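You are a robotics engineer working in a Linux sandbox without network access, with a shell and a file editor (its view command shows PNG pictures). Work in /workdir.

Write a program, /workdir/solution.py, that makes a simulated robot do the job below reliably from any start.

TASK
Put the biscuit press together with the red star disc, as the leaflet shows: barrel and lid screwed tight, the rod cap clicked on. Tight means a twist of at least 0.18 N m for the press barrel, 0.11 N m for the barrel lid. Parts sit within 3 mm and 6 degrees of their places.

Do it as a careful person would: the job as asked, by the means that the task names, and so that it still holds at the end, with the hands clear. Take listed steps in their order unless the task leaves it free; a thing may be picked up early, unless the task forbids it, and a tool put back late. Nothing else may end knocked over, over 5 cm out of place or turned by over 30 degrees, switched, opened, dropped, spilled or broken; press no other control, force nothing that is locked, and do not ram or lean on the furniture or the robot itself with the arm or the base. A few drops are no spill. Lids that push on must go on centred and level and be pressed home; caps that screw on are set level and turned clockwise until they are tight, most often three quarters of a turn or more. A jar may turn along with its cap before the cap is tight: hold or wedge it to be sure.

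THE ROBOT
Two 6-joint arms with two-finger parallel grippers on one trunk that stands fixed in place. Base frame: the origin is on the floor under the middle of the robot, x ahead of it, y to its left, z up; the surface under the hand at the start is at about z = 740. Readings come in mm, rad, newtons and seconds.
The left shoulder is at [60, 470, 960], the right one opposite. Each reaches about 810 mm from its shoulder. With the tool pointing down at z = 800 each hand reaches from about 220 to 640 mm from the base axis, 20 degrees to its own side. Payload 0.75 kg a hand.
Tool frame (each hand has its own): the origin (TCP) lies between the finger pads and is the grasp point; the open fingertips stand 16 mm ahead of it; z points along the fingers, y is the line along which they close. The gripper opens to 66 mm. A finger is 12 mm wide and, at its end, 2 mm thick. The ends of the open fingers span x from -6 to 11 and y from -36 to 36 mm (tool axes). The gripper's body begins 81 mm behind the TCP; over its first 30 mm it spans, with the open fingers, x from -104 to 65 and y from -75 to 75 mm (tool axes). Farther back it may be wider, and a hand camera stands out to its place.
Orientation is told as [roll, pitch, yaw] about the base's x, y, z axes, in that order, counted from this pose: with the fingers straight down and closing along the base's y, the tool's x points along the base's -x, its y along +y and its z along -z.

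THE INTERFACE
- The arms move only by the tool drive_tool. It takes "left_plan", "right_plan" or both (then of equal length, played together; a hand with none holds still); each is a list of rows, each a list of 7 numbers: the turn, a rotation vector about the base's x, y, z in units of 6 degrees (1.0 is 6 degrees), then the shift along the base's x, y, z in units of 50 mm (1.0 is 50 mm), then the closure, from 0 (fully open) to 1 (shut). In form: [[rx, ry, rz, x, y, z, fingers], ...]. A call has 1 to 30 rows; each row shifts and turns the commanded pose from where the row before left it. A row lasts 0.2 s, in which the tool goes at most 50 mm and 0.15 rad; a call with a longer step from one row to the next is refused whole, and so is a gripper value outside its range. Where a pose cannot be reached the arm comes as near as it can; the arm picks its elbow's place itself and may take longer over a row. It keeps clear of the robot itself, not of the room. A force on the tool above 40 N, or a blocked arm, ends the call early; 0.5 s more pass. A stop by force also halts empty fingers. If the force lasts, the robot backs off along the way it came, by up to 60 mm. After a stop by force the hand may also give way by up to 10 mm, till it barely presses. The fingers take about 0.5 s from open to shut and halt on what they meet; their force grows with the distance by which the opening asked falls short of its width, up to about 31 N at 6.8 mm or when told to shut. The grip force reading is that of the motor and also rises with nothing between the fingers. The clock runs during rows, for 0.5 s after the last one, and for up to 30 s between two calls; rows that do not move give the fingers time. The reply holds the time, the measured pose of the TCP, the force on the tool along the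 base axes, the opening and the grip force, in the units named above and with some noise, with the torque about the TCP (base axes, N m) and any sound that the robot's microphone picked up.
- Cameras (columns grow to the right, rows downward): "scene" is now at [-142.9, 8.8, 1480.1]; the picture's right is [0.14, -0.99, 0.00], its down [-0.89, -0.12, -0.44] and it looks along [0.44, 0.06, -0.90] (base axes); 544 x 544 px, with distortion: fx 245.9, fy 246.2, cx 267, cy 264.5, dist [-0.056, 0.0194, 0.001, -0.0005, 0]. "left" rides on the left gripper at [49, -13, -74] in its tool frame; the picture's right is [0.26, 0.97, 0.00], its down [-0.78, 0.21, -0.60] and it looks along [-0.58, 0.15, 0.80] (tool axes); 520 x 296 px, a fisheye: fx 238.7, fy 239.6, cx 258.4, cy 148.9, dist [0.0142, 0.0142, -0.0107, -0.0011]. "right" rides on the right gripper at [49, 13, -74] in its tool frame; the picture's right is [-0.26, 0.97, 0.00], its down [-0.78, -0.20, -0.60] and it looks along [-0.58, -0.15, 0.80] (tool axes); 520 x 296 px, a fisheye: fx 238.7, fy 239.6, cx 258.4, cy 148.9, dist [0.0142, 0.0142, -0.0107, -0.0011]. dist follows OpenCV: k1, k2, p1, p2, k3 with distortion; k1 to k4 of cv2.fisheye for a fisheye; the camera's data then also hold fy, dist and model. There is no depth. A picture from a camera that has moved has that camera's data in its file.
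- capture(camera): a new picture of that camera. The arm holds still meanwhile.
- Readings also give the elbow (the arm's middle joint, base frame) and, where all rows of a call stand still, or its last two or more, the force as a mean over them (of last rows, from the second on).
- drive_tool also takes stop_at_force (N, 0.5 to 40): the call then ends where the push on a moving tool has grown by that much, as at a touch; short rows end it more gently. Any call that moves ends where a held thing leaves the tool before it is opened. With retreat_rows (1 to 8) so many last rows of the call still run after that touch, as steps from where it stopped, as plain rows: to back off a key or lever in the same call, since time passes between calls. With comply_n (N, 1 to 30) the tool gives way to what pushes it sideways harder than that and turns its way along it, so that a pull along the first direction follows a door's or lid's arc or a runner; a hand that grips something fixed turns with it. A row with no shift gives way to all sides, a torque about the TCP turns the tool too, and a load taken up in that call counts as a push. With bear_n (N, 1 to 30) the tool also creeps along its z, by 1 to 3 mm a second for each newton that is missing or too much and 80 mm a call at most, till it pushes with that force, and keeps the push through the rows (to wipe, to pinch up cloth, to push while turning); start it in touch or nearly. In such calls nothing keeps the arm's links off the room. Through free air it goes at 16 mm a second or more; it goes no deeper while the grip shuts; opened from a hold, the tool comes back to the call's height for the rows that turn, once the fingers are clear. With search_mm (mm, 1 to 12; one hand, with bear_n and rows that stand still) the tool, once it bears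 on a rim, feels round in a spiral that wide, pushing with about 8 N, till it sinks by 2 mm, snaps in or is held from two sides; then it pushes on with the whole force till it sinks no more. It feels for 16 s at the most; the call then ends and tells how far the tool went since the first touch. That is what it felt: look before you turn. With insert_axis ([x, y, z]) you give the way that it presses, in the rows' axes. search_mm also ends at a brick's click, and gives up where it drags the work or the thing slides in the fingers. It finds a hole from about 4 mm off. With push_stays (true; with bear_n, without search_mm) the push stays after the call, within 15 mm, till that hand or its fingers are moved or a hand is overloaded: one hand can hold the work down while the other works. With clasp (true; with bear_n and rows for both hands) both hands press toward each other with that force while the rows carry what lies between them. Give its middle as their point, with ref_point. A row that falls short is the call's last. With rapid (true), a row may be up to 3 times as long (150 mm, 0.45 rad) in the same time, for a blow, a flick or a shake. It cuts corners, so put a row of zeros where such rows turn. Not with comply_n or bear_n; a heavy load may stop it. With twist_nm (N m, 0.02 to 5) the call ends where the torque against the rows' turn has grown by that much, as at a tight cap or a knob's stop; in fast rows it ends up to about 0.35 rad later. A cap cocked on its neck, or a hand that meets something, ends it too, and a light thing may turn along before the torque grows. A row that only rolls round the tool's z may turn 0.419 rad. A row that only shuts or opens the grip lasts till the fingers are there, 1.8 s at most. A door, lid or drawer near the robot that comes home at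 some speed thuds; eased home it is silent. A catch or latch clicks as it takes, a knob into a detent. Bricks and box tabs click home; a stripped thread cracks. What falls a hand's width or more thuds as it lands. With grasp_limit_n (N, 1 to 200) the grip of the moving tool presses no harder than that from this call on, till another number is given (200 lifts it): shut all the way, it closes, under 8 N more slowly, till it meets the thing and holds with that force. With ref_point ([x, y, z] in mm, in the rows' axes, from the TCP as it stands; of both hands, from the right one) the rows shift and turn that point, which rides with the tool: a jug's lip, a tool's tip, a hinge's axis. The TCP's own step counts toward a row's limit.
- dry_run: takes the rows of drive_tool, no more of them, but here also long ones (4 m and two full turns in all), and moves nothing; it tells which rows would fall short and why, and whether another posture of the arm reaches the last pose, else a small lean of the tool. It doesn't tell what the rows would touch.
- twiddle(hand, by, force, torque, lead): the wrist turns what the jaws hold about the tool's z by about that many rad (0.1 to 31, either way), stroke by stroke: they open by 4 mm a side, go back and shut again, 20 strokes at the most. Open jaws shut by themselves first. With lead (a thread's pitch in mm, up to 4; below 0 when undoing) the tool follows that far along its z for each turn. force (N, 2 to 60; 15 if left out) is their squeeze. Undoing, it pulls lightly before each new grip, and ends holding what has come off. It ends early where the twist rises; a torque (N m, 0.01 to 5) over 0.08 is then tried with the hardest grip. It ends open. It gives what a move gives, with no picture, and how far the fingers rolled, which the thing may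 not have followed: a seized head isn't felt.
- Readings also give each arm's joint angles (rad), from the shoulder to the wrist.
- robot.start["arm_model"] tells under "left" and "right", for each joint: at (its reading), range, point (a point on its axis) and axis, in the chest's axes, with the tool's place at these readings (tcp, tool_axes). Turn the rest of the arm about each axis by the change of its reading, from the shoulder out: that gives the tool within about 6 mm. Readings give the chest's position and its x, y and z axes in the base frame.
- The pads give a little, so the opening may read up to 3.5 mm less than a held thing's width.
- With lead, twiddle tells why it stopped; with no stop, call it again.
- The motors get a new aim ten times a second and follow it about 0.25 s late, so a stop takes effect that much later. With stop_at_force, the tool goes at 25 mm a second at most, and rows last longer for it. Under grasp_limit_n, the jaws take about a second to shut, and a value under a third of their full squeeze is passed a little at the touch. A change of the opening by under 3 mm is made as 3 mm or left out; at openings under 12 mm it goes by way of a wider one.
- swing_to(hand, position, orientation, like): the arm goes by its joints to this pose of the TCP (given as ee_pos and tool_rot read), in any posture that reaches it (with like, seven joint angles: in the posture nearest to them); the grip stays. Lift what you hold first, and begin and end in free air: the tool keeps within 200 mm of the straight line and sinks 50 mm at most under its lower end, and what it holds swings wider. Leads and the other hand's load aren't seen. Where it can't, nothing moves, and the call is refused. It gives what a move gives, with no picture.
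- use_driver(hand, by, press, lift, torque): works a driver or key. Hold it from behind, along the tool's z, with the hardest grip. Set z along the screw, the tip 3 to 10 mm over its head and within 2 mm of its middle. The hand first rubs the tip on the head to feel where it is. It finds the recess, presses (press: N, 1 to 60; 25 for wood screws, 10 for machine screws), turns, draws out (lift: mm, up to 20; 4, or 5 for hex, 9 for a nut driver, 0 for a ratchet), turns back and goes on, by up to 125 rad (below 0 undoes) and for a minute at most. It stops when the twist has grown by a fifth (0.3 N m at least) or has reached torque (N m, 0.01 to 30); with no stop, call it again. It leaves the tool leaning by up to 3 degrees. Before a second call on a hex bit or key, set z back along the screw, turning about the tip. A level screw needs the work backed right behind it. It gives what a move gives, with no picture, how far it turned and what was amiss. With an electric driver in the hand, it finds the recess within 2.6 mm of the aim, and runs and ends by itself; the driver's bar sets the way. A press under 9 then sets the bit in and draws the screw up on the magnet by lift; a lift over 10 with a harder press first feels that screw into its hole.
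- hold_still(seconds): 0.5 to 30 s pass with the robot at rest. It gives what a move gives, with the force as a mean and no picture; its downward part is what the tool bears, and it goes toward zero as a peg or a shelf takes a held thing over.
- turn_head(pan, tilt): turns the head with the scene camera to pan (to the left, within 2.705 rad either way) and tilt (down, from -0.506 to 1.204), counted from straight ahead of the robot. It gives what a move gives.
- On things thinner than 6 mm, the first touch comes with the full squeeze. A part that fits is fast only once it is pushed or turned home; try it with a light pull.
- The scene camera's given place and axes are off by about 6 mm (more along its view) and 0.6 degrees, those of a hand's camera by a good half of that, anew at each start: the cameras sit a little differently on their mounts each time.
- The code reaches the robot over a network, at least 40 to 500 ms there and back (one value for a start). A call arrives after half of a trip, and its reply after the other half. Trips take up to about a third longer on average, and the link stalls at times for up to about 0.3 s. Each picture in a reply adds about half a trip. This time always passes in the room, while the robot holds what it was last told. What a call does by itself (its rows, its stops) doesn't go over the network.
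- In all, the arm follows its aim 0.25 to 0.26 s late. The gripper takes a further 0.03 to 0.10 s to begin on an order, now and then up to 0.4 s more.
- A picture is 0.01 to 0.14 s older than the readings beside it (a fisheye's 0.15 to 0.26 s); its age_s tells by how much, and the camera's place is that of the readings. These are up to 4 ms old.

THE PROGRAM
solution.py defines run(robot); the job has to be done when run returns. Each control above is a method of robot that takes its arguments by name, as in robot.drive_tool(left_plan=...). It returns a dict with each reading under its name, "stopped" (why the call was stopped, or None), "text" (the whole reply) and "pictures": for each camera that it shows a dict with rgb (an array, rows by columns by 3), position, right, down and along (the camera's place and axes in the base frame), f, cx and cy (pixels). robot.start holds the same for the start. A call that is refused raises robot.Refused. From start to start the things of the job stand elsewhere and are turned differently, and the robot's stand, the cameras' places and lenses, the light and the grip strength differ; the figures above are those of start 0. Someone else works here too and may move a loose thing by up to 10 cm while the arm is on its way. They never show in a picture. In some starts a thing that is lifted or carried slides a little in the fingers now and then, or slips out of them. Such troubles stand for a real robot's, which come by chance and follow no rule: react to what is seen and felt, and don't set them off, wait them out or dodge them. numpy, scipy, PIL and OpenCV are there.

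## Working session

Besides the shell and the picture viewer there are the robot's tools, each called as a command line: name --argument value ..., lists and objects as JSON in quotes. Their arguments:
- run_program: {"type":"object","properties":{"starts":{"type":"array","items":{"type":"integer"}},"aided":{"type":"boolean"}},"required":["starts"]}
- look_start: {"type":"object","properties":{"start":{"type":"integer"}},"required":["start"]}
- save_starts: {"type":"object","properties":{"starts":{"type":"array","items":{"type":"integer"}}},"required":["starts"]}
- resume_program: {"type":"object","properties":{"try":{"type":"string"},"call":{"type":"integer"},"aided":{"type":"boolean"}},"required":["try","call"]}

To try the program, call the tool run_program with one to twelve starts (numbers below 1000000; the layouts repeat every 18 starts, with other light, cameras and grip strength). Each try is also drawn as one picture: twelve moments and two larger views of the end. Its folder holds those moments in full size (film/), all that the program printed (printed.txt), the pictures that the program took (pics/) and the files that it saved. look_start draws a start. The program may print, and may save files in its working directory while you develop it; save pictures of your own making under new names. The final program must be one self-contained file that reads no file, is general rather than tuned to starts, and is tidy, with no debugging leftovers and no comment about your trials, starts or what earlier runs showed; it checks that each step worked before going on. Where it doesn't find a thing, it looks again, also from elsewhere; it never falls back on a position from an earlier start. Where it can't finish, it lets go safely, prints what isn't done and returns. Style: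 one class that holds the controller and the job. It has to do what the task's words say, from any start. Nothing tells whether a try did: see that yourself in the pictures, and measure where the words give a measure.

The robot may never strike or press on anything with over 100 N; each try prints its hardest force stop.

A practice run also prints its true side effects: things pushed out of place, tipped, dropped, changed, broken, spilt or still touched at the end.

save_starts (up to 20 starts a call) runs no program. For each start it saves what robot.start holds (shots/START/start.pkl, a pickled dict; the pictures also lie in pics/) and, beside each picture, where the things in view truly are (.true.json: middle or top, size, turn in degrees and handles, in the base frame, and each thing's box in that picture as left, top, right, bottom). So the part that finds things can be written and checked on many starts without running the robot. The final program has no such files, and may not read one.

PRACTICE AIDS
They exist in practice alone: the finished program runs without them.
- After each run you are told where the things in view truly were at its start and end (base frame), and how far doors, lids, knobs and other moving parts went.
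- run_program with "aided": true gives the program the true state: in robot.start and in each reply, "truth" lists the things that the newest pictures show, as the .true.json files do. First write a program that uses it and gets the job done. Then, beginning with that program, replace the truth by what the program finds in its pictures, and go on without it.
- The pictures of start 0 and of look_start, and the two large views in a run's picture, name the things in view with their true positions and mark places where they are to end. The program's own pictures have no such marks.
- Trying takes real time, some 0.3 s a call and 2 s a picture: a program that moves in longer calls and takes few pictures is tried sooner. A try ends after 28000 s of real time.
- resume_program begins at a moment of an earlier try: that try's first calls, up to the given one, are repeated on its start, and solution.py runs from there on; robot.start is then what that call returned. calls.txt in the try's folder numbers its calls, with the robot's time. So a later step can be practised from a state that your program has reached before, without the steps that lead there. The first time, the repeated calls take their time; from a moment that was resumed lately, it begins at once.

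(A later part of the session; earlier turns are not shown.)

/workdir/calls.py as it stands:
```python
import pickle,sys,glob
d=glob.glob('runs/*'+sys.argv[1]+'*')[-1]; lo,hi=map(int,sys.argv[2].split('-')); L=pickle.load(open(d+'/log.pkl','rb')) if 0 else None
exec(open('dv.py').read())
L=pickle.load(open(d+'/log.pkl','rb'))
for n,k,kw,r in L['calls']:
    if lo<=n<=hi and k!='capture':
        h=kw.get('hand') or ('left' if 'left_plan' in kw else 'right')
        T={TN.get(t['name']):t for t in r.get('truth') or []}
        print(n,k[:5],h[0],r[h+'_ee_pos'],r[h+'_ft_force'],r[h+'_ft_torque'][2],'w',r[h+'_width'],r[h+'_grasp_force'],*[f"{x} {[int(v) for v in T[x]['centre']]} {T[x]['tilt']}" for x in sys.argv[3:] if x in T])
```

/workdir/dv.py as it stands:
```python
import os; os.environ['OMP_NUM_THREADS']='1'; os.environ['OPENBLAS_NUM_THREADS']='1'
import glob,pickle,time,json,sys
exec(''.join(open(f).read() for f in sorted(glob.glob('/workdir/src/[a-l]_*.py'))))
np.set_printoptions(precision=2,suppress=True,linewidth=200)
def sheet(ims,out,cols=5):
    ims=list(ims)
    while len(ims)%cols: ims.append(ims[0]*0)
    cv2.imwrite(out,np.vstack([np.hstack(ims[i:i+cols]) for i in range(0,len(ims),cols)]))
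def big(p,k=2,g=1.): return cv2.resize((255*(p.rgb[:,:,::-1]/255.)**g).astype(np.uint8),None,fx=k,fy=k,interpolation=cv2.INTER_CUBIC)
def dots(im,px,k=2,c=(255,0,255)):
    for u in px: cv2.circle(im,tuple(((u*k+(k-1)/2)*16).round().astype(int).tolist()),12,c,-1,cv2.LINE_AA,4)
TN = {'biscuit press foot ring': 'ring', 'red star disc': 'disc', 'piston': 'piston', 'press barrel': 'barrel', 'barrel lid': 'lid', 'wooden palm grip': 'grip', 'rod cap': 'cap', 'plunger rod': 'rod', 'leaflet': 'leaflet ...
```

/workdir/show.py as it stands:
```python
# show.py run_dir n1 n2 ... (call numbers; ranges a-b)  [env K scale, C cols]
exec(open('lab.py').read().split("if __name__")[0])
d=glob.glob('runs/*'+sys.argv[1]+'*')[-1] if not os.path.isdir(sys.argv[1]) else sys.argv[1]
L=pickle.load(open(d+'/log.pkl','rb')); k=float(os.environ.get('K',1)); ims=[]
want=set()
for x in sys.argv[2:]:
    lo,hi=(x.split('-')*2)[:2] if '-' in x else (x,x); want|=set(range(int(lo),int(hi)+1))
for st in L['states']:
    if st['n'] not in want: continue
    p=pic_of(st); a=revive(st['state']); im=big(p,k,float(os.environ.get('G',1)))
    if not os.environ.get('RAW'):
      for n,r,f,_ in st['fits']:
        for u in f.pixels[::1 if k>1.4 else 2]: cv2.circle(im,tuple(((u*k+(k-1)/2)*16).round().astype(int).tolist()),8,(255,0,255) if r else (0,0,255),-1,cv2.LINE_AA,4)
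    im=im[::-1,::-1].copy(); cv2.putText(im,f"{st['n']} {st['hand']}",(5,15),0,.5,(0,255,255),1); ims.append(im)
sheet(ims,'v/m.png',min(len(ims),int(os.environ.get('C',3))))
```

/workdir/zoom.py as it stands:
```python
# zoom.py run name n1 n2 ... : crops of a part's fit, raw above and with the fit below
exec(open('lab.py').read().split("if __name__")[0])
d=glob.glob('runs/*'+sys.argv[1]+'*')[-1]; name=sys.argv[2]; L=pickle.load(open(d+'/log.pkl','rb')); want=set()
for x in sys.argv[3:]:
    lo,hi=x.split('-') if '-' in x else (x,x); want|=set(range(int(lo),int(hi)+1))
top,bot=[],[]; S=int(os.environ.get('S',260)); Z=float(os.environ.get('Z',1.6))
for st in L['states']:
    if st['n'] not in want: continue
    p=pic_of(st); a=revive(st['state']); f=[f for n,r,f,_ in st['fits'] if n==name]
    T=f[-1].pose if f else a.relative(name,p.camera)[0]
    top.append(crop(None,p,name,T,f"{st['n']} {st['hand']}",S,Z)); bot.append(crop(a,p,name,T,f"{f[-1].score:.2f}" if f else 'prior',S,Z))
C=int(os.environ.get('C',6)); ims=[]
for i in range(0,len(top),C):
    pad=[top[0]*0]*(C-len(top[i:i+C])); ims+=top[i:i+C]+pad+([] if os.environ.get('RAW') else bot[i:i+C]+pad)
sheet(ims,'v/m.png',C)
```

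```bash
cd /workdir && cat > lg.sh <<'EOF'
#!/bin/bash
# lg.sh run from to : log between checkpoints, shortened
sed -n "/CHECKPOINT $2/,/CHECKPOINT ${3:-nothing}/p" runs/*$1*/log.txt | sed "s/, ('ring', \[/ R[/; s/\.0,/,/g; s/\.0\]/]/g; s/'//g" | grep -v ' est ' | cut -c1-${W:-170}
EOF
chmod +x lg.sh; ./lg.sh 018_start39 tighten_barrel fit_rod | grep -v '^#[0-9]* t[0-9]* [lr] '; echo; ./lg.sh 018_start45 tighten_barrel | grep -v '^#[0-9]* t[0-9]* [lr] ' | grep -v turned
```

```text
#208 t437 CHECKPOINT tighten_barrel
#208 t437 plan piston left cost 0.3 lean -12 w 42 [-0.7  0.4  1.9 -0.   0.7 -0.3]
#220 t468 grip piston at [ 0.  -0.1  1.4] axis [-12.1   0.1 -56. ]
#221 t470    width 20.5 31.3
#233 t496 miss [-1.8 -3.5 18.8] 0.42
#238 t503 miss [-0.1  0.8  2. ] 0.28
#241 t509 sank piston 128 [  0.3   0.2 126.2] [-1, -0.1, 5.6] [(piston, [303, -4, 884], 1, 63.0) R[303, -4, 760], 0, -70.0)]
#242 t511 sank piston 128 [  0.2  -0.1 125.3] [-0.7, 0.1, 6.2] [(piston, [303, -4, 884], 1, 63.0) R[303, -4, 760], 0, -70.0)]
#243 t512 pressed piston 128 [  0.3   1.6 116.7] [2.6, -4.3, 13.6] [(piston, [303, -3, 875], 0, 62.0) R[303, -4, 760], 0, -70.0)]
#244 t515 lowered piston 104.66 10.6 [  0.4   3.5 100.2] [1.2, -2.6, 19.1] [(piston, [302, -3, 859], 6, 55.0) R[303, -4, 760], 0, -70.0)]
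#249 t520 CHECKPOINT fit_piston
#249 t520 plan rod right cost 1.1 lean -24 w 26.6 [ 0.6 -0.1  2.1 -0.2  0.8  0.5]
#261 t545 grip rod at [-0.   0.1  0.4] axis [-23.2  -0.2 -52.4]
#262 t546    width 6.0 30.8
#272 t568 miss [-6.6 -8.3  6.5] 1.25
#277 t574 miss [1.1 0.9 0.6] 0.12
#279 t579 sank rod 138.41 [  0.5   1.7 134.9] [-0.4, -0.9, 5] [(rod, [298, 12, 957], 1, -57.0) R[303, -4, 760], 0, -70.0)]
#280 t580 sank rod 138.41 [  1.6   1.8 134.8] [-1.3, -4.2, 3.8] [(rod, [298, 13, 957], 2, -57.0) R[303, -4, 760], 0, -70.0)]
#281 t582 pressed rod 138.41 [  0.6   3.3 132.1] [-0.7, -0.4, 13.2] [(rod, [297, 14, 954], 1, -57.0) R[303, -4, 760], 0, -70.0)]
#285 t585 miss [ 2.5  3.4 -0. ] 0.24
#288 t587 miss [ 0.6  0.8 -0.3] 0.91
#289 t590 sank rod 138.41 [ -0.1   2.7 132. ] [0.1, 0.3, 4.1] [(rod, [297, 13, 954], 1, -56.0) R[303, -4, 760], 0, -70.0)]
#290 t592 sank rod 138.41 [  0.8   2.6 132. ] [-1.4, -0.5, 4.5] [(rod, [297, 13, 954], 1, -56.0) R[303, -4, 760], 0, -70.0)]
#291 t594 pressed rod 138.41 [  0.1   2.3 131.5] [-0.6, 2.2, 13] [(rod, [297, 13, 953], 1, -56.0) R[303, -4, 760], 0, -70.0)]
#295 t596 miss [0.7 4.2 1.2] 0.78
#300 t602 miss [0.4 0.4 2. ] 1.51
#301 t605 sank rod 138.41 [ -2.3   0.5 130.5] [-0.6, -0.9, 2.2] [(rod, [297, 11, 953], 1, -56.0) R[303, -4, 760], 0, -70.0)]
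#302 t607 lowered rod 118.48 0 [  3.2   1.6 130.7] [2.1, 2.9, 4.2] [(rod, [299, 8, 953], 2, -56.0) R[303, -4, 760], 0, -70.0)]
#303 t609 lowered rod 118.74 5.52 [  4.    1.2 129.4] [-0.1, -1.5, 14.9] [(rod, [299, 8, 952], 3, -56.0) R[303, -4, 760], 0, -70.0)]
#304 t611 lowered rod 117.36 10.3 [ -3.2  -0.4 120.7] [-1.8, -1.3, 17.2] [(rod, [298, 7, 950], 4, -55.0) R[303, -4, 760], 0, -70.0)]
#305 t613 lowered rod 108.69 11.79 [ -0.8   2.1 119. ] [-1.7, -0.7, 25.1] [(rod, [298, 9, 948], 3, -55.0) R[303, -4, 760], 0, -70.0)]
  #306 drive_tool STOPPED stopped in row 7 (right hand): the force on the tool passed its limit at 40 N (the readings are from after the stop); the commanded pose is now 
#306 t615 lowered rod 106.97 16.42 [  2.1   3.6 117.7] [-0.8, -0.6, 4] [(rod, [298, 10, 947], 3, -56.0) R[303, -4, 760], 0, -70.0)]
#307 t617 lowered rod 111.69 21.24 [ -3.7  -1.3 117.8] [-2.5, -5.2, 34.5] [(rod, [298, 7, 947], 5, -55.0) R[303, -4, 760], 0, -70.0)]
#311 t623 CHECKPOINT fit_rod

#189 t401 CHECKPOINT tighten_barrel
#189 t401 plan piston left cost 1.2 lean 24 w 42 [-0.7  0.6  1.4  0.   1.   2.4]
#204 t439 grip piston at [ 0.2  0.  -0.1] axis [ 23.3   0.4 -52.3]
#205 t441    width 20.1 21.9
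#215 t463 miss [-6.4 -0.  17.8] 0.76
#220 t470 miss [ 9.1 -3.8  0.7] 0.31
#228 t480 miss [-2.6  2.6  0.9] 1.41
#233 t486 miss [-3.1  3.1  0.4] 0.76
#240 t495 miss [ 6.1 -4.8  2.6] 1.23
#242 t499 sank piston 128 [ -0.6   1.9 125.3] [-2.7, 6, 5.5] [(piston, [308, 11, 884], 0, -170.0) R[308, 12, 760], 0, 40.0)]
#243 t501 sank piston 128 [ -0.9   2.5 123.8] [-4.2, 7, 8.1] [(piston, [308, 11, 883], 1, -169.0) R[308, 12, 760], 0, 40.0)]
#244 t502 pressed piston 128 [ -1.3   1.9 117.4] [1.9, -1, 16.7] [(piston, [308, 11, 876], 1, -169.0) R[308, 12, 760], 0, 40.0)]
#245 t504 lowered piston 105.43 13.7 [ -1.    1.3 107.1] [1.3, -0.4, 14.9] [(piston, [308, 11, 866], 1, -168.0) R[308, 12, 760], 0, 40.0)]
#246 t506 lowered piston 103 14.44 [-2.1  1.6 93.1] [2.7, -1.1, 20.2] [(piston, [307, 12, 852], 1, -168.0) R[308, 12, 760], 0, 40.0)]
#251 t512 CHECKPOINT fit_piston
#251 t512 plan rod right cost 1.1 lean -12 w 26.6 [ 0.5  0.   1.9 -0.1  1.   0.6]
#266 t540 grip rod at [ 0.3 -0.1  1.7] axis [-11.3   0.5 -56.2]
#267 t542    width 6.1 21.2
#278 t570 miss [-3.2 -2.6 11.5] 0.93
#284 t578 miss [1.2 0.  2.9] 0.12
#287 t584 sank rod 129.98 [ -0.6   0.3 120.7] [-1, -1.5, -0.1] [(rod, [307, 13, 940], 1, -36.0) R[308, 12, 760], 0, 40.0)]
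#288 t586 lowered rod 108.73 0 [ -1.1   1.8 107.6] [2.6, 4.4, -0.8] [(rod, [307, 12, 927], 0, -37.0) R[308, 12, 760], 0, 40.0)]
#289 t588 lowered rod 95.6 0.0 [ -1.9  11.5 105.6] [2.5, 3.8, 14.6] [(rod, [309, 14, 926], 2, -39.0) R[308, 12, 760], 0, 40.0)]
#290 t590 lowered rod 93.56 4.48 [-1.6  5.5 97.4] [2.6, 2.5, 15.5] [(rod, [308, 13, 923], 1, -43.0) R[308, 12, 760], 0, 40.0)]
#291 t592 lowered rod 85.38 6.2 [-1.1  5.5 87.4] [1.5, 3.6, 15.1] [(rod, [308, 12, 914], 1, -43.0) R[308, 12, 760], 0, 40.0)]
#292 t595 lowered rod 75.37 7.1 [-1.1  5.9 80.7] [1.1, 2.7, 15.8] [(rod, [308, 12, 907], 1, -43.0) R[308, 12, 760], 0, 40.0)]
#293 t597 lowered rod 68.66 9.48 [-0.5  2.2 67. ] [0.4, -0.2, 13.4] [(rod, [308, 12, 893], 0, -43.0) R[308, 12, 760], 0, 40.0)]
#294 t599 lowered rod 55.05 8.75 [-0.9  3.  55.2] [1, 1.5, 15.4] [(rod, [308, 12, 882], 0, -43.0) R[308, 12, 760], 0, 40.0)]
#295 t601 lowered rod 43.16 8.8 [-0.8  2.9 43. ] [0.3, 1.9, 15.4] [(rod, [308, 12, 870], 0, -43.0) R[308, 12, 760], 0, 40.0)]
#296 t604 lowered rod 31.04 8.75 [-1.3  3.  34.6] [-0.7, -1.3, 20.1] [(rod, [307, 12, 861], 0, -43.0) R[308, 12, 760], 0, 40.0)]
#297 t605 lowered rod 28 10.35 [-2.3  6.6 34.6] [0.3, 0.1, 27.1] [(rod, [308, 13, 861], 1, -43.0) R[308, 12, 760], 0, 40.0)]
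#298 t607 lowered rod 28 13.33 [-0.9  5.3 34.7] [0.2, 0.1, 30.9] [(rod, [308, 13, 861], 1, -43.0) R[308, 12, 760], 0, 40.0)]
#299 t609 lowered rod 28 16.35 [-1.5  4.4 34.6] [0.7, -0.1, 36] [(rod, [308, 12, 861], 0, -43.0) R[308, 12, 760], 0, 40.0)]
#303 t615 CHECKPOINT fit_rod
#303 t615 plan lid right cost 0.6 lean -12 w 66.0 [ 0.7  0.5  1.8 -0.1  0.7  0.2]
#319 t649 grip lid at [0.4 0.5 0.7] axis [-12.2   0.1 -56. ]
#320 t650    width 54.1 21.9
#331 t676 miss [ 2.8 -2.7 32. ] 0.59
#337 t684 miss [0.  0.5 0.4] 0.17
#338 t688 sank lid 181 [ -0.4   0.7 176. ] [-1, -1, 0.4] [(lid, [307, 12, 926], 0, -126.0) R[308, 12, 760], 0, 40.0)]
#339 t690 lowered lid 163.96 0 [  1.4   1.2 164.4] [3.1, 5, 0] [(lid, [309, 11, 914], 0, -126.0) R[308, 12, 760], 0, 40.0)]
#340 t692 lowered lid 153 0.0 [  0.5   0.2 153. ] [0.3, 0.8, 1.1] [(lid, [308, 11, 899], 2, -127.0) R[308, 12, 760], 0, 40.0)]
#342 t692 miss [ 0.9 -1.  -4. ] 3.25
#345 t694 miss [ 0.3 -0.9  3.6] 0.63
#348 t697 miss [ 0.7 -0.2  1.5] 0.75
#350 t702 sank lid 147.5 [  1.1  -0.2 140.6] [-0.7, -2.4, 0.3] [(lid, [308, 11, 890], 0, -127.0) R[308, 12, 760], 0, 40.0)]
#351 t703 lowered lid 133 0 [  0.3   0.7 131.7] [0.9, 0.8, 1.7] [(lid, [308, 12, 881], 0, -127.0) R[308, 12, 760], 0, 40.0)]
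#353 t703 miss [ 0.5 -0.4  0.5] 0.14
#354 t706 sank lid 128 [  0.6  -0.4 124. ] [0.2, 1.3, 4] [(lid, [308, 11, 874], 0, -127.0) R[308, 12, 760], 0, 40.0)]
#355 t708 lowered lid 120 0.0 [ -0.1   0.6 124.1] [2.3, 2.6, 0.3] [(lid, [308, 12, 874], 0, -127.0) R[308, 12, 760], 0, 40.0)]
#359 t714 CHECKPOINT fit_lid
#359 t714 plan lid left cost 0.3 lean 0 w 66.0 [-1.1  0.6  1.1 -0.   1.4  1.2]
#436 t878 CHECKPOINT tighten_lid
#436 t878 plan grip right cost 0.7 lean -12 w 66.0 [ 0.8  0.3  2.   0.1  0.6 -0.6]
#447 t905 grip grip at [ 0.1 -0.2  0.9] axis [-12.4  -0.1 -55.9]
#448 t907    width 44.9 22.6
#459 t931 miss [ 1.2  1.6 18.7] 0.39
#471 t949 miss [-0.1 -0.5  0.1] 0.37
#473 t953 sank grip 197 [  0.1   0.  188.9] [-1.7, -4.1, -1.5] [(grip, [304, 18, 940], 1, -145.0) R[304, 18, 760], 0, -15.0)]
#474 t955 lowered grip 176.88 0 [ -0.6   1.7 179. ] [2.2, 5.7, -0.3] [(grip, [304, 19, 930], 0, -146.0) R[304, 18, 760], 0, -15.0)]
#475 t957 lowered grip 166.96 0.94 [ -1.3   1.9 167.5] [0, 1.2, 9.1] [(grip, [304, 20, 919], 0, -146.0) R[304, 18, 760], 0, -15.0)]
#476 t959 lowered grip 160 1.19 [ -1.8   2.9 164.4] [0.8, 1.6, 13.8] [(grip, [304, 20, 919], 1, -144.0) R[304, 18, 760], 0, -15.0)]
#477 t961 lowered grip 160 3.16 [ -0.7   2.2 164.5] [-1, -3.5, 6.6] [(grip, [304, 19, 919], 0, -144.0) R[304, 18, 760], 0, -15.0)]
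#478 t963 lowered grip 160 5.18 [ -0.8   2.8 163.8] [-0.5, 0.1, 14.2] [(grip, [305, 19, 919], 1, -143.0) R[304, 18, 760], 0, -15.0)]
#479 t965 lowered grip 160 6.87 [ -2.1   1.3 162.3] [0.8, 2.7, 16.1] [(grip, [303, 19, 919], 0, -142.0) R[304, 18, 760], 0, -15.0)]
#483 t970 CHECKPOINT fit_grip
#483 t970 plan cap right cost 1.1 lean -12 w 40 [ 0.4  0.1  2.4  0.3  0.8 -2.5]
#493 t993 grip cap at [ 0.4 -0.2  0.9] axis [-12.3  -0.  -56. ]
#494 t994    width 18.7 22.3
#508 t1032 miss [ 0.7 -0.8 17.5] 0.61
#516 t1043 miss [ 0.5 -0.5  1. ] 0.41
#519 t1050 sank cap 197 [  0.8  -0.6 194.7] [-0.6, 0.3, 0.7] [(cap, [304, 17, 943], 0, -76.0) R[304, 18, 760], 0, -15.0)]
#520 t1051 sank cap 197 [  0.9  -0.6 192.6] [-1.4, -1.8, 2.7] [(cap, [304, 17, 941], 0, -76.0) R[304, 18, 760], 0, -15.0)]
#521 t1053 lowered cap 184 0 [  0.3   1.4 192.7] [2.3, 4.3, 5] [(cap, [305, 18, 941], 2, -76.0) R[304, 18, 760], 0, -15.0)]
  #522 SOUND heard: snap
#522 t1055 lowered cap 184 3.94 [ -0.5   1.5 191. ] [0.3, 0.5, 14] [(cap, [304, 19, 939], 1, -76.0) R[304, 18, 760], 0, -15.0)]
#523 t1057 lowered cap 184 7.1 [  0.5  -0.4 190.9] [-1, -3, 14.9] [(cap, [304, 17, 939], 0, -76.0) R[304, 18, 760], 0, -15.0)]
#524 t1059 lowered cap 184 10.19 [  0.5  -0.8 186.6] [1.2, 1.6, 19.2] [(cap, [304, 17, 939], 0, -77.0) R[304, 18, 760], 0, -15.0)]
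#525 t1061 lowered cap 184 11.34 [  0.6  -1.  186.4] [-1.2, -2, 17.3] [(cap, [303, 17, 939], 1, -77.0) R[304, 18, 760], 0, -15.0)]
#529 t1066 CHECKPOINT fit_cap
real 1916 cpu 91 pics 111 errors {left: [-0.2, -0, 0.4, 1.3, 1.6, 2], right: [0.5, 0.3, -0.4, -0.5, 0.8, -0.6]}
```

```bash
cd /workdir && ./lg.sh 018_start39 fit_piston fit_rod | head -24; python3 calls.py 018_start39 260-279 rod | cut -c1-150; K=1.2 C=2 python3 show.py 018_start39 264 271 272 276 277 260
```

```text
#249 t520 CHECKPOINT fit_piston
#249 t520 plan rod right cost 1.1 lean -24 w 26.6 [ 0.6 -0.1  2.1 -0.2  0.8  0.5]
#256 t539 r rod 0.69/179 d8.6,1.3 s7
#257 t539 r rod 0.70/209 d4.5,1.0 s2
#260 t543 r rod 0.76/252 d4.6,1.5 s5
#261 t545 grip rod at [-0.   0.1  0.4] axis [-23.2  -0.2 -52.4]
#262 t546    width 6.0 30.8
#264 t550 r rod 0.72/206 d3.8,1.3 s1
#271 t568 l piston 0.47/108 d5.5,1.4 s4 | barrel 0.51/392 d6.2,1.0 s98 | rod 0.54/196 d9.9,1.5 s14
#272 t568 r rod 0.70/202 d5.7,0.6 s11
#272 t568 miss [-6.6 -8.3  6.5] 1.25
#276 t574 l piston! 0.50/98 d7.1,2.0 s74 | barrel 0.51/323 d10.1,0.5 s71 | rod 0.53/203 d3.7,0.6 s5
#277 t574 r rod 0.63/198 d1.9,0.6 s4
#277 t574 miss [1.1 0.9 0.6] 0.12
#279 t579 sank rod 138.41 [  0.5   1.7 134.9] [-0.4, -0.9, 5] [(rod, [298, 12, 957], 1, -57.0) R[303, -4, 760], 0, -70.0)]
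#280 t580 sank rod 138.41 [  1.6   1.8 134.8] [-1.3, -4.2, 3.8] [(rod, [298, 13, 957], 2, -57.0) R[303, -4, 760], 0, -70.0)]
#281 t582 pressed rod 138.41 [  0.6   3.3 132.1] [-0.7, -0.4, 13.2] [(rod, [297, 14, 954], 1, -57.0) R[303, -4, 760], 0, -70.0)]
#284 t585 l piston 0.31/91 d1.7,0.6 s9 | barrel 0.54/322 d10.3,0.1 s2 | rod 0.56/204 d3,0.8 s8
#285 t585 r rod 0.59/198 d2.6,0.6 s12
#285 t585 miss [ 2.5  3.4 -0. ] 0.24
#287 t587 l piston 0.32/92 d1.7,1.0 s11 | barrel 0.51/335 d10.3,0.4 s1 | rod 0.54/204 d1.6,0.4 s5
#288 t587 r rod 0.63/197 d2.4,0.8 s5
#288 t587 miss [ 0.6  0.8 -0.3] 0.91
#289 t590 sank rod 138.41 [ -0.1   2.7 132. ] [0.1, 0.3, 4.1] [(rod, [297, 13, 954], 1, -56.0) R[303, -4, 760], 0, -70.0)]
261 drive r [414.1, -272.2, 894.6] [0.4, -0.4, -0.5] -0.02 w 27.0 0.1 rod [413, -266, 827] 0
262 drive r [414.1, -272.2, 894.8] [-1.5, -1.8, 0.1] 0.0 w 6.0 30.8 rod [413, -266, 828] 0
263 drive r [413.8, -272.2, 939.1] [1.1, 0.4, -0.6] -0.01 w 6.0 30.7 rod [412, -267, 872] 1
265 drive r [306.6, -18.9, 1073.9] [0.1, -0.1, -0.8] -0.02 w 6.0 31.2 rod [300, -12, 1007] 2
266 drive r [306.5, -4.7, 1038.2] [1.8, 3.7, 1.2] -0.04 w 6.0 31.0 rod [300, 3, 971] 2
267 drive l [254.1, 363.3, 1060.1] [-1.0, -1.0, -1.5] 0.03 w 65.6 0.1 rod [300, 3, 971] 2
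268 drive l [419.2, 197.3, 967.7] [-1.2, 0.6, -0.4] 0.05 w 65.6 0.1 rod [300, 3, 970] 2
269 swing l [390.2, 127.3, 942.6] [-0.3, 0.7, 0.3] 0.07 w 65.6 0.1 rod [300, 3, 970] 2
270 drive l [311.8, 79.3, 891.2] [0.7, 0.5, -0.7] -0.1 w 65.6 0.1 rod [300, 3, 971] 2
273 drive r [302.0, 2.5, 1033.4] [0.4, 0.7, -1.2] 0.04 w 6.0 31.5 rod [296, 12, 966] 0
274 drive r [302.9, 3.1, 1031.3] [0.1, 1.6, -0.9] 0.02 w 6.0 31.2 rod [297, 13, 964] 1
275 drive r [303.6, 3.1, 1031.5] [0.9, 1.9, -0.5] -0.02 w 6.0 31.0 rod [298, 12, 964] 0
278 drive r [303.5, 2.4, 1031.2] [-0.7, -1.0, -1.9] 0.01 w 6.0 31.5 rod [298, 11, 964] 1
279 drive r [303.7, 4.1, 1024.2] [-0.4, -0.9, 5.0] 0.02 w 6.0 31.4 rod [298, 12, 957] 1
```

View /workdir/v/m.png

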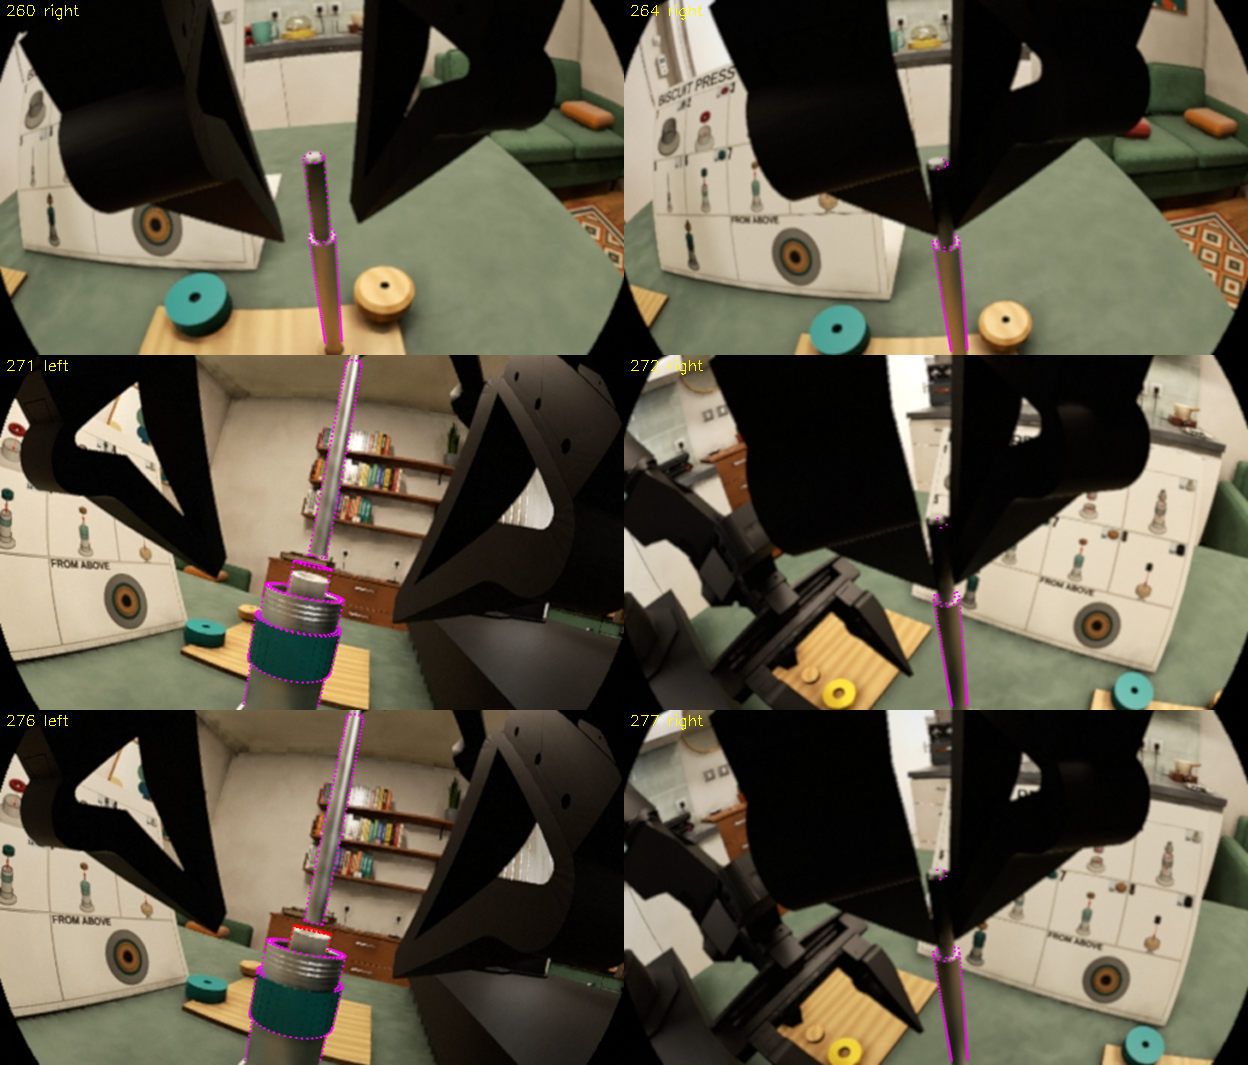

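```bash
cd /workdir && ./lg.sh 018_start40 place_ring | head -14;  python3 calls.py 018_start40 33-47 disc | cut -c1-150; ./lg.sh 018_start45 tighten_barrel fit_piston | sed -n 8,26p;  python3 calls.py 018_start45 213-242 piston barrel | cut -c1-150; S=200 python3 zoom.py 018_start40 disc 34-47
```

```text
#33 t74 CHECKPOINT place_ring
#33 t74 plan disc left cost 0.1 lean 0 w 66.0 [-0.6  0.4  1.9 -0.   0.9  0.2]
#37 t83 l disc 0.77/104 d7.5,13.2 s13
#38 t83 l disc 0.49/208 d4.8,2.6 s12
#41 t88 l disc 0.50/227 d1.3,1.3 s3
#43 t92 grip disc at [0.5 0.  2. ] axis [ -0.4   0.  -57.3]
#47 t99    width 10.1 0.1
Traceback (most recent call last):
  File "solution.py", line 1717, in run
    getattr(a, step)()
    ~~~~~~~~~~~~~~~~^^
  File "solution.py", line 1530, in fit_disc
    hand = self.bring("disc", "ring", 40, 37)
  File "solution.py", line 1477, in bring
34 drive l [316.4, -1.0, 828.8] [0.4, -0.3, -0.4] -0.03 w 64.4 0.0 disc [390, 240, 760] 0
35 drive l [386.4, 237.8, 832.0] [-1.3, 1.1, -0.4] 0.01 w 64.4 0.0 disc [390, 240, 760] 0
37 drive l [388.6, 238.3, 790.4] [-1.7, -0.2, 0.0] 0.03 w 64.4 0.0 disc [390, 240, 760] 0
39 drive l [393.0, 238.2, 790.4] [-1.1, 0.9, -0.6] 0.01 w 64.4 0.1 disc [390, 240, 760] 0
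40 drive l [392.8, 237.8, 780.8] [-1.6, 0.5, -0.6] -0.04 w 64.4 0.0 disc [390, 240, 760] 0
42 drive l [392.0, 238.5, 780.9] [-0.4, 0.9, -0.1] -0.01 w 64.4 0.1 disc [390, 240, 760] 0
43 drive l [393.1, 237.6, 781.0] [1.2, -1.7, -0.1] -0.03 w 64.4 0.1 disc [390, 240, 760] 0
44 drive l [393.6, 237.8, 781.2] [-0.4, -0.3, -0.4] -0.03 w 0.0 20.2 disc [385, 235, 760] 0
45 drive l [393.6, 237.8, 781.2] [-0.1, 0.7, 0.5] 0.01 w 0.0 20.3 disc [385, 235, 760] 0
46 drive l [393.9, 237.6, 780.7] [2.7, -1.2, 3.5] -0.01 w 10.1 0.1 disc [385, 235, 760] 0
47 drive l [394.4, 235.6, 826.7] [-0.1, 0.5, -1.1] 0.0 w 10.1 0.1 disc [385, 235, 760] 0
#207 t443 l piston 0.70/249 d1.1,0.4 s1
#214 t463 r ring 0.70/120 d2.8,0.4 s1 | barrel 0.63/378 d4.9,0.4 s2 | piston 0.56/148 d2.9,2.1 s4
#215 t463 l ring 0.78/39 d9.5,0.7 s51 | barrel 0.61/24 d2.8,0.7 s6 | piston 0.57/248 d0.3,0.4 s0
#215 t463 miss [-6.4 -0.  17.8] 0.76
#219 t470 r ring 0.63/89 d7.5,0.4 s48 | barrel 0.59/378 d4.9,0.6 s2 | piston 0.66/150 d1.7,1.0 s8
#220 t470 l ring 0.76/37 d1.1,0.2 s3 | barrel 0.67/56 d6,0.3 s42 | piston 0.59/248 d0.5,0.2 s0
#220 t470 miss [ 9.1 -3.8  0.7] 0.31
#227 t480 r ring 0.72/145 d3.1,0.4 s19 | barrel 0.63/370 d2.7,0.4 s3 | piston 0.65/157 d0.3,1.5 s6
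#228 t480 l ring 0.67/38 d6.9,0.3 s130 | barrel 0.56/50 d5,1.0 s52 | piston 0.53/245 d0.9,0.3 s1
#228 t480 miss [-2.6  2.6  0.9] 1.41
#232 t486 r ring 0.70/118 d2.2,0.6 s10 | barrel 0.62/359 d3.2,0.5 s1 | piston 0.66/156 d0.5,1.3 s4
#233 t486 l ring 0.76/34 d4.2,0.2 s46 | barrel 0.56/54 d2.9,0.3 s20 | piston 0.55/244 d0.9,0.4 s6
#233 t486 miss [-3.1  3.1  0.4] 0.76
#239 t495 r ring 0.66/96 d5.3,0.5 s107 | barrel 0.59/379 d3.5,0.6 s4 | piston 0.69/108 d2,1.1 s4
#240 t495 l ring 0.73/41 d3,0.5 s28 | barrel 0.70/65 d6.9,0.3 s103 | piston 0.55/245 d1,0.2 s3
#240 t495 miss [ 6.1 -4.8  2.6] 1.23
#242 t499 sank piston 128 [ -0.6   1.9 125.3] [-2.7, 6, 5.5] [(piston, [308, 11, 884], 0, -170.0) R[308, 12, 760], 0, 40.0)]
#243 t501 sank piston 128 [ -0.9   2.5 123.8] [-4.2, 7, 8.1] [(piston, [308, 11, 883], 1, -169.0) R[308, 12, 760], 0, 40.0)]
#244 t502 pressed piston 128 [ -1.3   1.9 117.4] [1.9, -1, 16.7] [(piston, [308, 11, 876], 1, -169.0) R[308, 12, 760], 0, 40.0)]
213 drive r [276.6, -103.6, 885.9] [-0.1, -0.1, 0.0] -0.01 w 66.0 0.0 piston [307, 7, 906] 1 barrel [308, 12, 818] 0
216 drive l [300.7, -5.2, 924.7] [-1.7, 2.7, -1.7] -0.04 w 20.1 21.6 piston [311, 2, 906] 0 barrel [308, 12, 818] 0
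217 drive l [301.2, -6.5, 909.3] [0.9, -1.8, -0.7] -0.01 w 20.1 21.9 piston [312, 1, 890] 1 barrel [308, 12, 818] 0
218 drive l [301.0, -6.0, 908.9] [1.0, 0.9, -1.3] -0.02 w 20.1 22.1 piston [311, 1, 890] 0 barrel [308, 12, 818] 0
221 drive l [296.8, 2.7, 908.7] [0.2, 0.6, -0.4] -0.01 w 20.1 22.1 piston [307, 11, 890] 1 barrel [308, 12, 818] 0
222 drive l [298.5, 1.3, 909.3] [1.1, -1.5, 0.4] -0.05 w 20.1 21.7 piston [309, 9, 890] 0 barrel [308, 12, 818] 0
223 drive l [297.4, 2.9, 909.4] [-0.9, 1.5, -0.5] -0.01 w 20.1 22.0 piston [307, 11, 890] 1 barrel [308, 12, 818] 0
224 drive l [298.3, 1.5, 909.3] [0.5, -3.9, -0.2] 0.03 w 20.1 22.2 piston [308, 9, 890] 1 barrel [308, 12, 818] 0
225 drive l [297.5, 2.8, 908.1] [-1.2, 3.3, -1.1] -0.02 w 20.1 21.8 piston [307, 11, 890] 1 barrel [308, 12, 818] 0
226 drive l [298.4, 1.9, 908.7] [1.1, -3.0, 0.8] 0.01 w 20.1 21.8 piston [308, 10, 890] 1 barrel [308, 12, 818] 0
229 drive l [298.5, -0.5, 907.9] [0.7, -3.0, 0.2] 0.04 w 20.1 21.7 piston [309, 7, 889] 1 barrel [308, 12, 818] 0
230 drive l [298.6, -0.7, 908.2] [-1.0, -1.1, -0.3] 0.01 w 20.1 22.3 piston [309, 7, 889] 1 barrel [308, 12, 818] 0
231 drive l [298.5, -1.0, 908.4] [-0.8, 1.0, -1.1] 0.02 w 20.1 22.5 piston [308, 6, 889] 1 barrel [308, 12, 818] 0
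234 drive l [298.9, -6.9, 909.4] [-1.0, 3.2, -0.8] -0.05 w 20.1 22.1 piston [309, 0, 890] 3 barrel [308, 12, 818] 0
235 drive l [298.9, -5.8, 909.8] [-0.5, 0.9, -1.5] -0.03 w 20.1 21.7 piston [309, 1, 891] 3 barrel [308, 12, 818] 0
236 drive l [298.9, -5.8, 910.1] [-1.6, 2.1, -1.5] -0.01 w 20.1 22.1 piston [309, 1, 891] 3 barrel [308, 12, 818] 0
237 drive l [298.2, -5.6, 910.1] [0.3, -1.6, -0.3] 0.01 w 20.1 21.9 piston [308, 1, 891] 3 barrel [308, 12, 818] 0
238 drive l [298.7, -5.1, 910.6] [1.8, -4.0, 0.4] 0.04 w 20.1 22.4 piston [309, 2, 891] 2 barrel [308, 12, 818] 0
241 drive l [297.6, 1.9, 909.8] [-1.1, 3.5, -1.5] 0.0 w 20.1 22.6 piston [307, 9, 891] 1 barrel [308, 12, 818] 0
242 drive l [298.3, 2.7, 902.5] [-2.7, 6.0, 5.5] -0.02 w 20.1 22.3 piston [308, 11, 884] 0 barrel [308, 11, 818] 0
```

View /workdir/v/m.png

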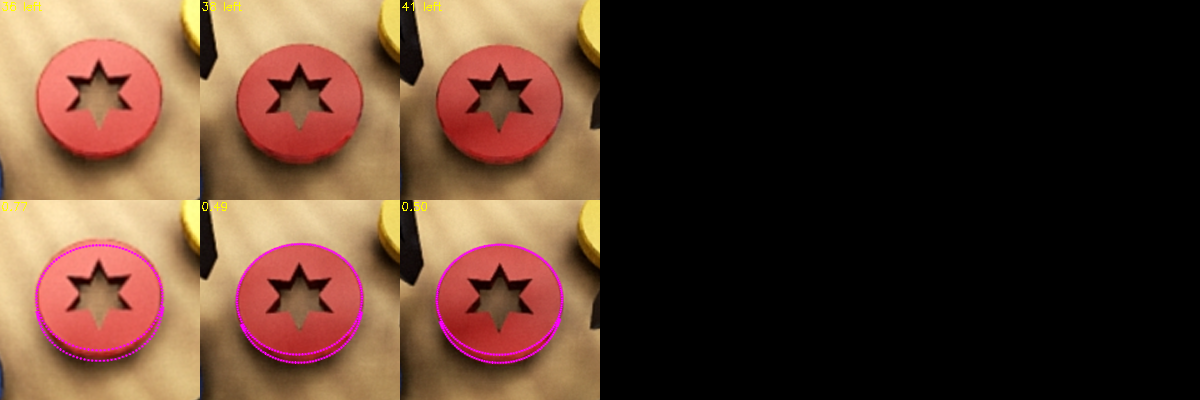

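```bash
cd /workdir && K=1.2 C=2 python3 show.py 018_start45 214 215 219 220 227 228
```

```text
(no output)
```

View /workdir/v/m.png

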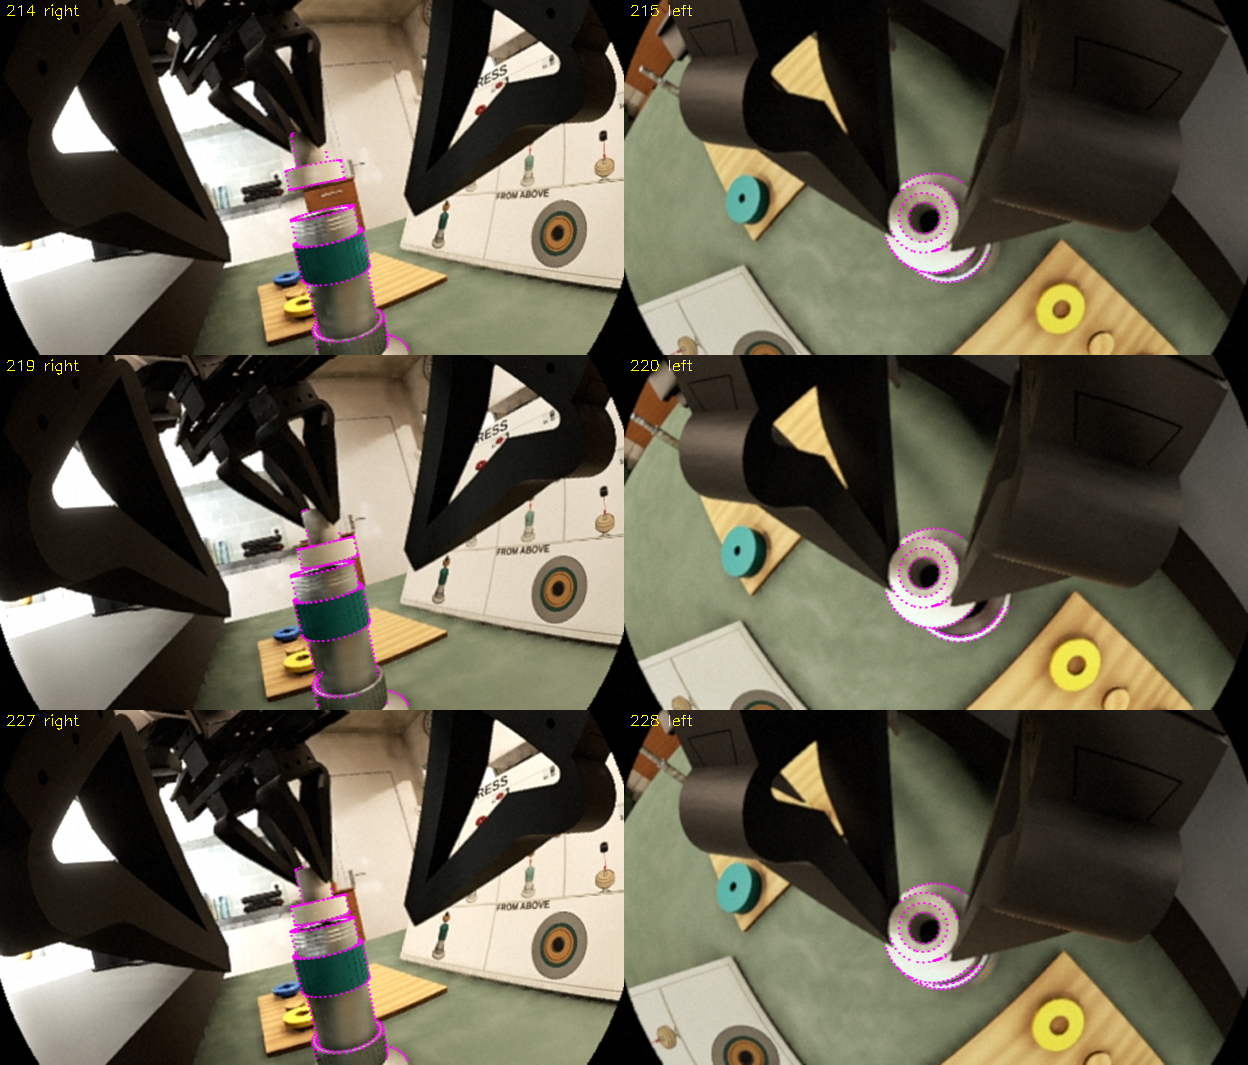

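```bash
cd /workdir && cat trims2.py | head -40; cat replay.py
```

```text
exec(open('lab.py').read().split("if __name__")[0])
np.set_printoptions(precision=1,suppress=True,linewidth=200,formatter={'float':'{:5.1f}'.format})
R=[[] for _ in range(6)]; S=[[] for _ in range(6)]
for d in sorted(sum([glob.glob('runs/'+x+'_start*') for x in sys.argv[1:]],[])):
  L=pickle.load(open(d+'/log.pkl','rb')); a=revive(L['end']); cmd={}; last={}; prev={}
  for n,k,kw,r in L['calls']:
    if k=='swing_to':
        cmd[kw['hand']]=pose(Rotation.from_euler('xyz',kw['orientation']).as_matrix()@TOOL_DOWN,kw['position']); last.pop(kw['hand'],0)
    if k!='drive_tool': continue
    if 'bear_n' in kw or r['stopped']: break
    for h in HANDS:
        if h+'_plan' not in kw or h not in cmd: continue
        arm=a.arms[h]; q=np.delete(r[h+'_joint angles'],2)*arm.signs
        tool=pose(Rotation.from_euler('xyz',r[h+'_tool_rot']).as_matrix()@TOOL_DOWN,r[h+'_ee_pos'])
        q=a.refine_joints(h,q,tool); aims=[]
        for row in kw[h+'_plan']:
            cmd[h]=pose(turn(np.array(row[:3])*6*DEG)@cmd[h][:3,:3],cmd[h][:3,3]+50*np.array(row[3:6]))
            both=solve_arm(arm.shoulder,cmd[h]); both+=2*np.pi*np.round((q-both)/2/np.pi); aims.append(both[np.abs(both-q).sum(1).argmin()])
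        if h in last and len(aims)>3:
            q0,a0=last[h]; dq=q-q0; lead=aims[-2]-aims[-1]; band=dead_band(arm.shoulder,q)
            for j in range(6):
                if abs(lead[j])>0.7*band[j] and dq[j]*lead[j]>0 and abs(dq[j])>1.5e-3:
                    cur=(q,np.sign(dq[j]),(aims[-2]-q)[j],abs(dq[j]))
                    p=prev.get((h,j))
                    if p and np.abs(p[0]-q)[:5].max()<0.12:
                        (R if p[1]!=cur[1] else S)[j].append(((cur[2]-p[2])*cur[1]/(2 if p[1]!=cur[1] else 1),band[j],cur[3],p[3]))
                    prev[h,j]=cur
        last[h]=(q,aims[-1])
for j in range(6):
    r=np.array(R[j])*1e3; s=np.array(S[j])*1e3
    if len(r)<3: continue
    sm=np.maximum(r[:,2],r[:,3])<14
    print(j,len(r),'band model %.1f eff %.1f sd %.1f | small %d: %.1f sd %.1f'%(r[:,1].mean(),np.median(r[:,0]),(r[:,0]-r[:,1]).std(),sm.sum(),np.median(r[sm,0]),r[sm,0].std()),'| same way',len(s),s[:,0].std() if len(s) else 0)
    if j==1: print(np.polyfit(r[:,1],r[:,0],1))
# replay.py run lo-hi name : re-estimates a stretch without attach events
exec(open('lab.py').read().split("if __name__")[0])
d=glob.glob('runs/*'+sys.argv[1]+'*')[-1]; lo,hi=map(int,sys.argv[2].split('-')); name=sys.argv[3]
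L=pickle.load(open(d+'/log.pkl','rb')); S={s['n']:s for s in L['states']}
a=revive(S[lo]['state'])
for b in a.bodies.values():
    b.__dict__.setdefault('play',1.0); b.__dict__.setdefault('views',{})
a.bodies['ring'].play=.05
for n,k,kw,r in L['calls']:
    if n<lo or n>hi: continue
    if k!='capture': a.read(r); continue
    st=S[n]; t0=time.time(); p=a.take_picture(st['hand'],st['shot']); out=[]
    for m in a.stack()+[name]:
        b=a.relative(m,p.camera)[0]; ok=a.observe(p,m); f=a.last_fit
        if f: e=difference(b@shift(z=HEIGHT[m]/2),f.pose@shift(z=HEIGHT[m]/2)); out.append(f"{m}{'' if ok else '!'} {f.score:.2f}/{f.count} d{np.linalg.norm(e[:3]):.1f},{np.linalg.norm(e[3:5])/DEG:.1f} s{getattr(f,'surprise',0):.0f}")
    T=st['truth']; rel=carry(a.where(name),UP[None]*HEIGHT[name]/2)[0]-carry(a.where('ring'),UP[None]*20)[0]
    print(n,st['hand'][0],' | '.join(out),'rel',rel.round(1),'%.1f'%(angle(a.where(name)[:3,2],a.where('ring')[:3,2])/DEG),'true',np.subtract(T[name]['centre'],T['ring']['centre']),T[name]['tilt'],'%.1fs'%(time.time()-t0))
```

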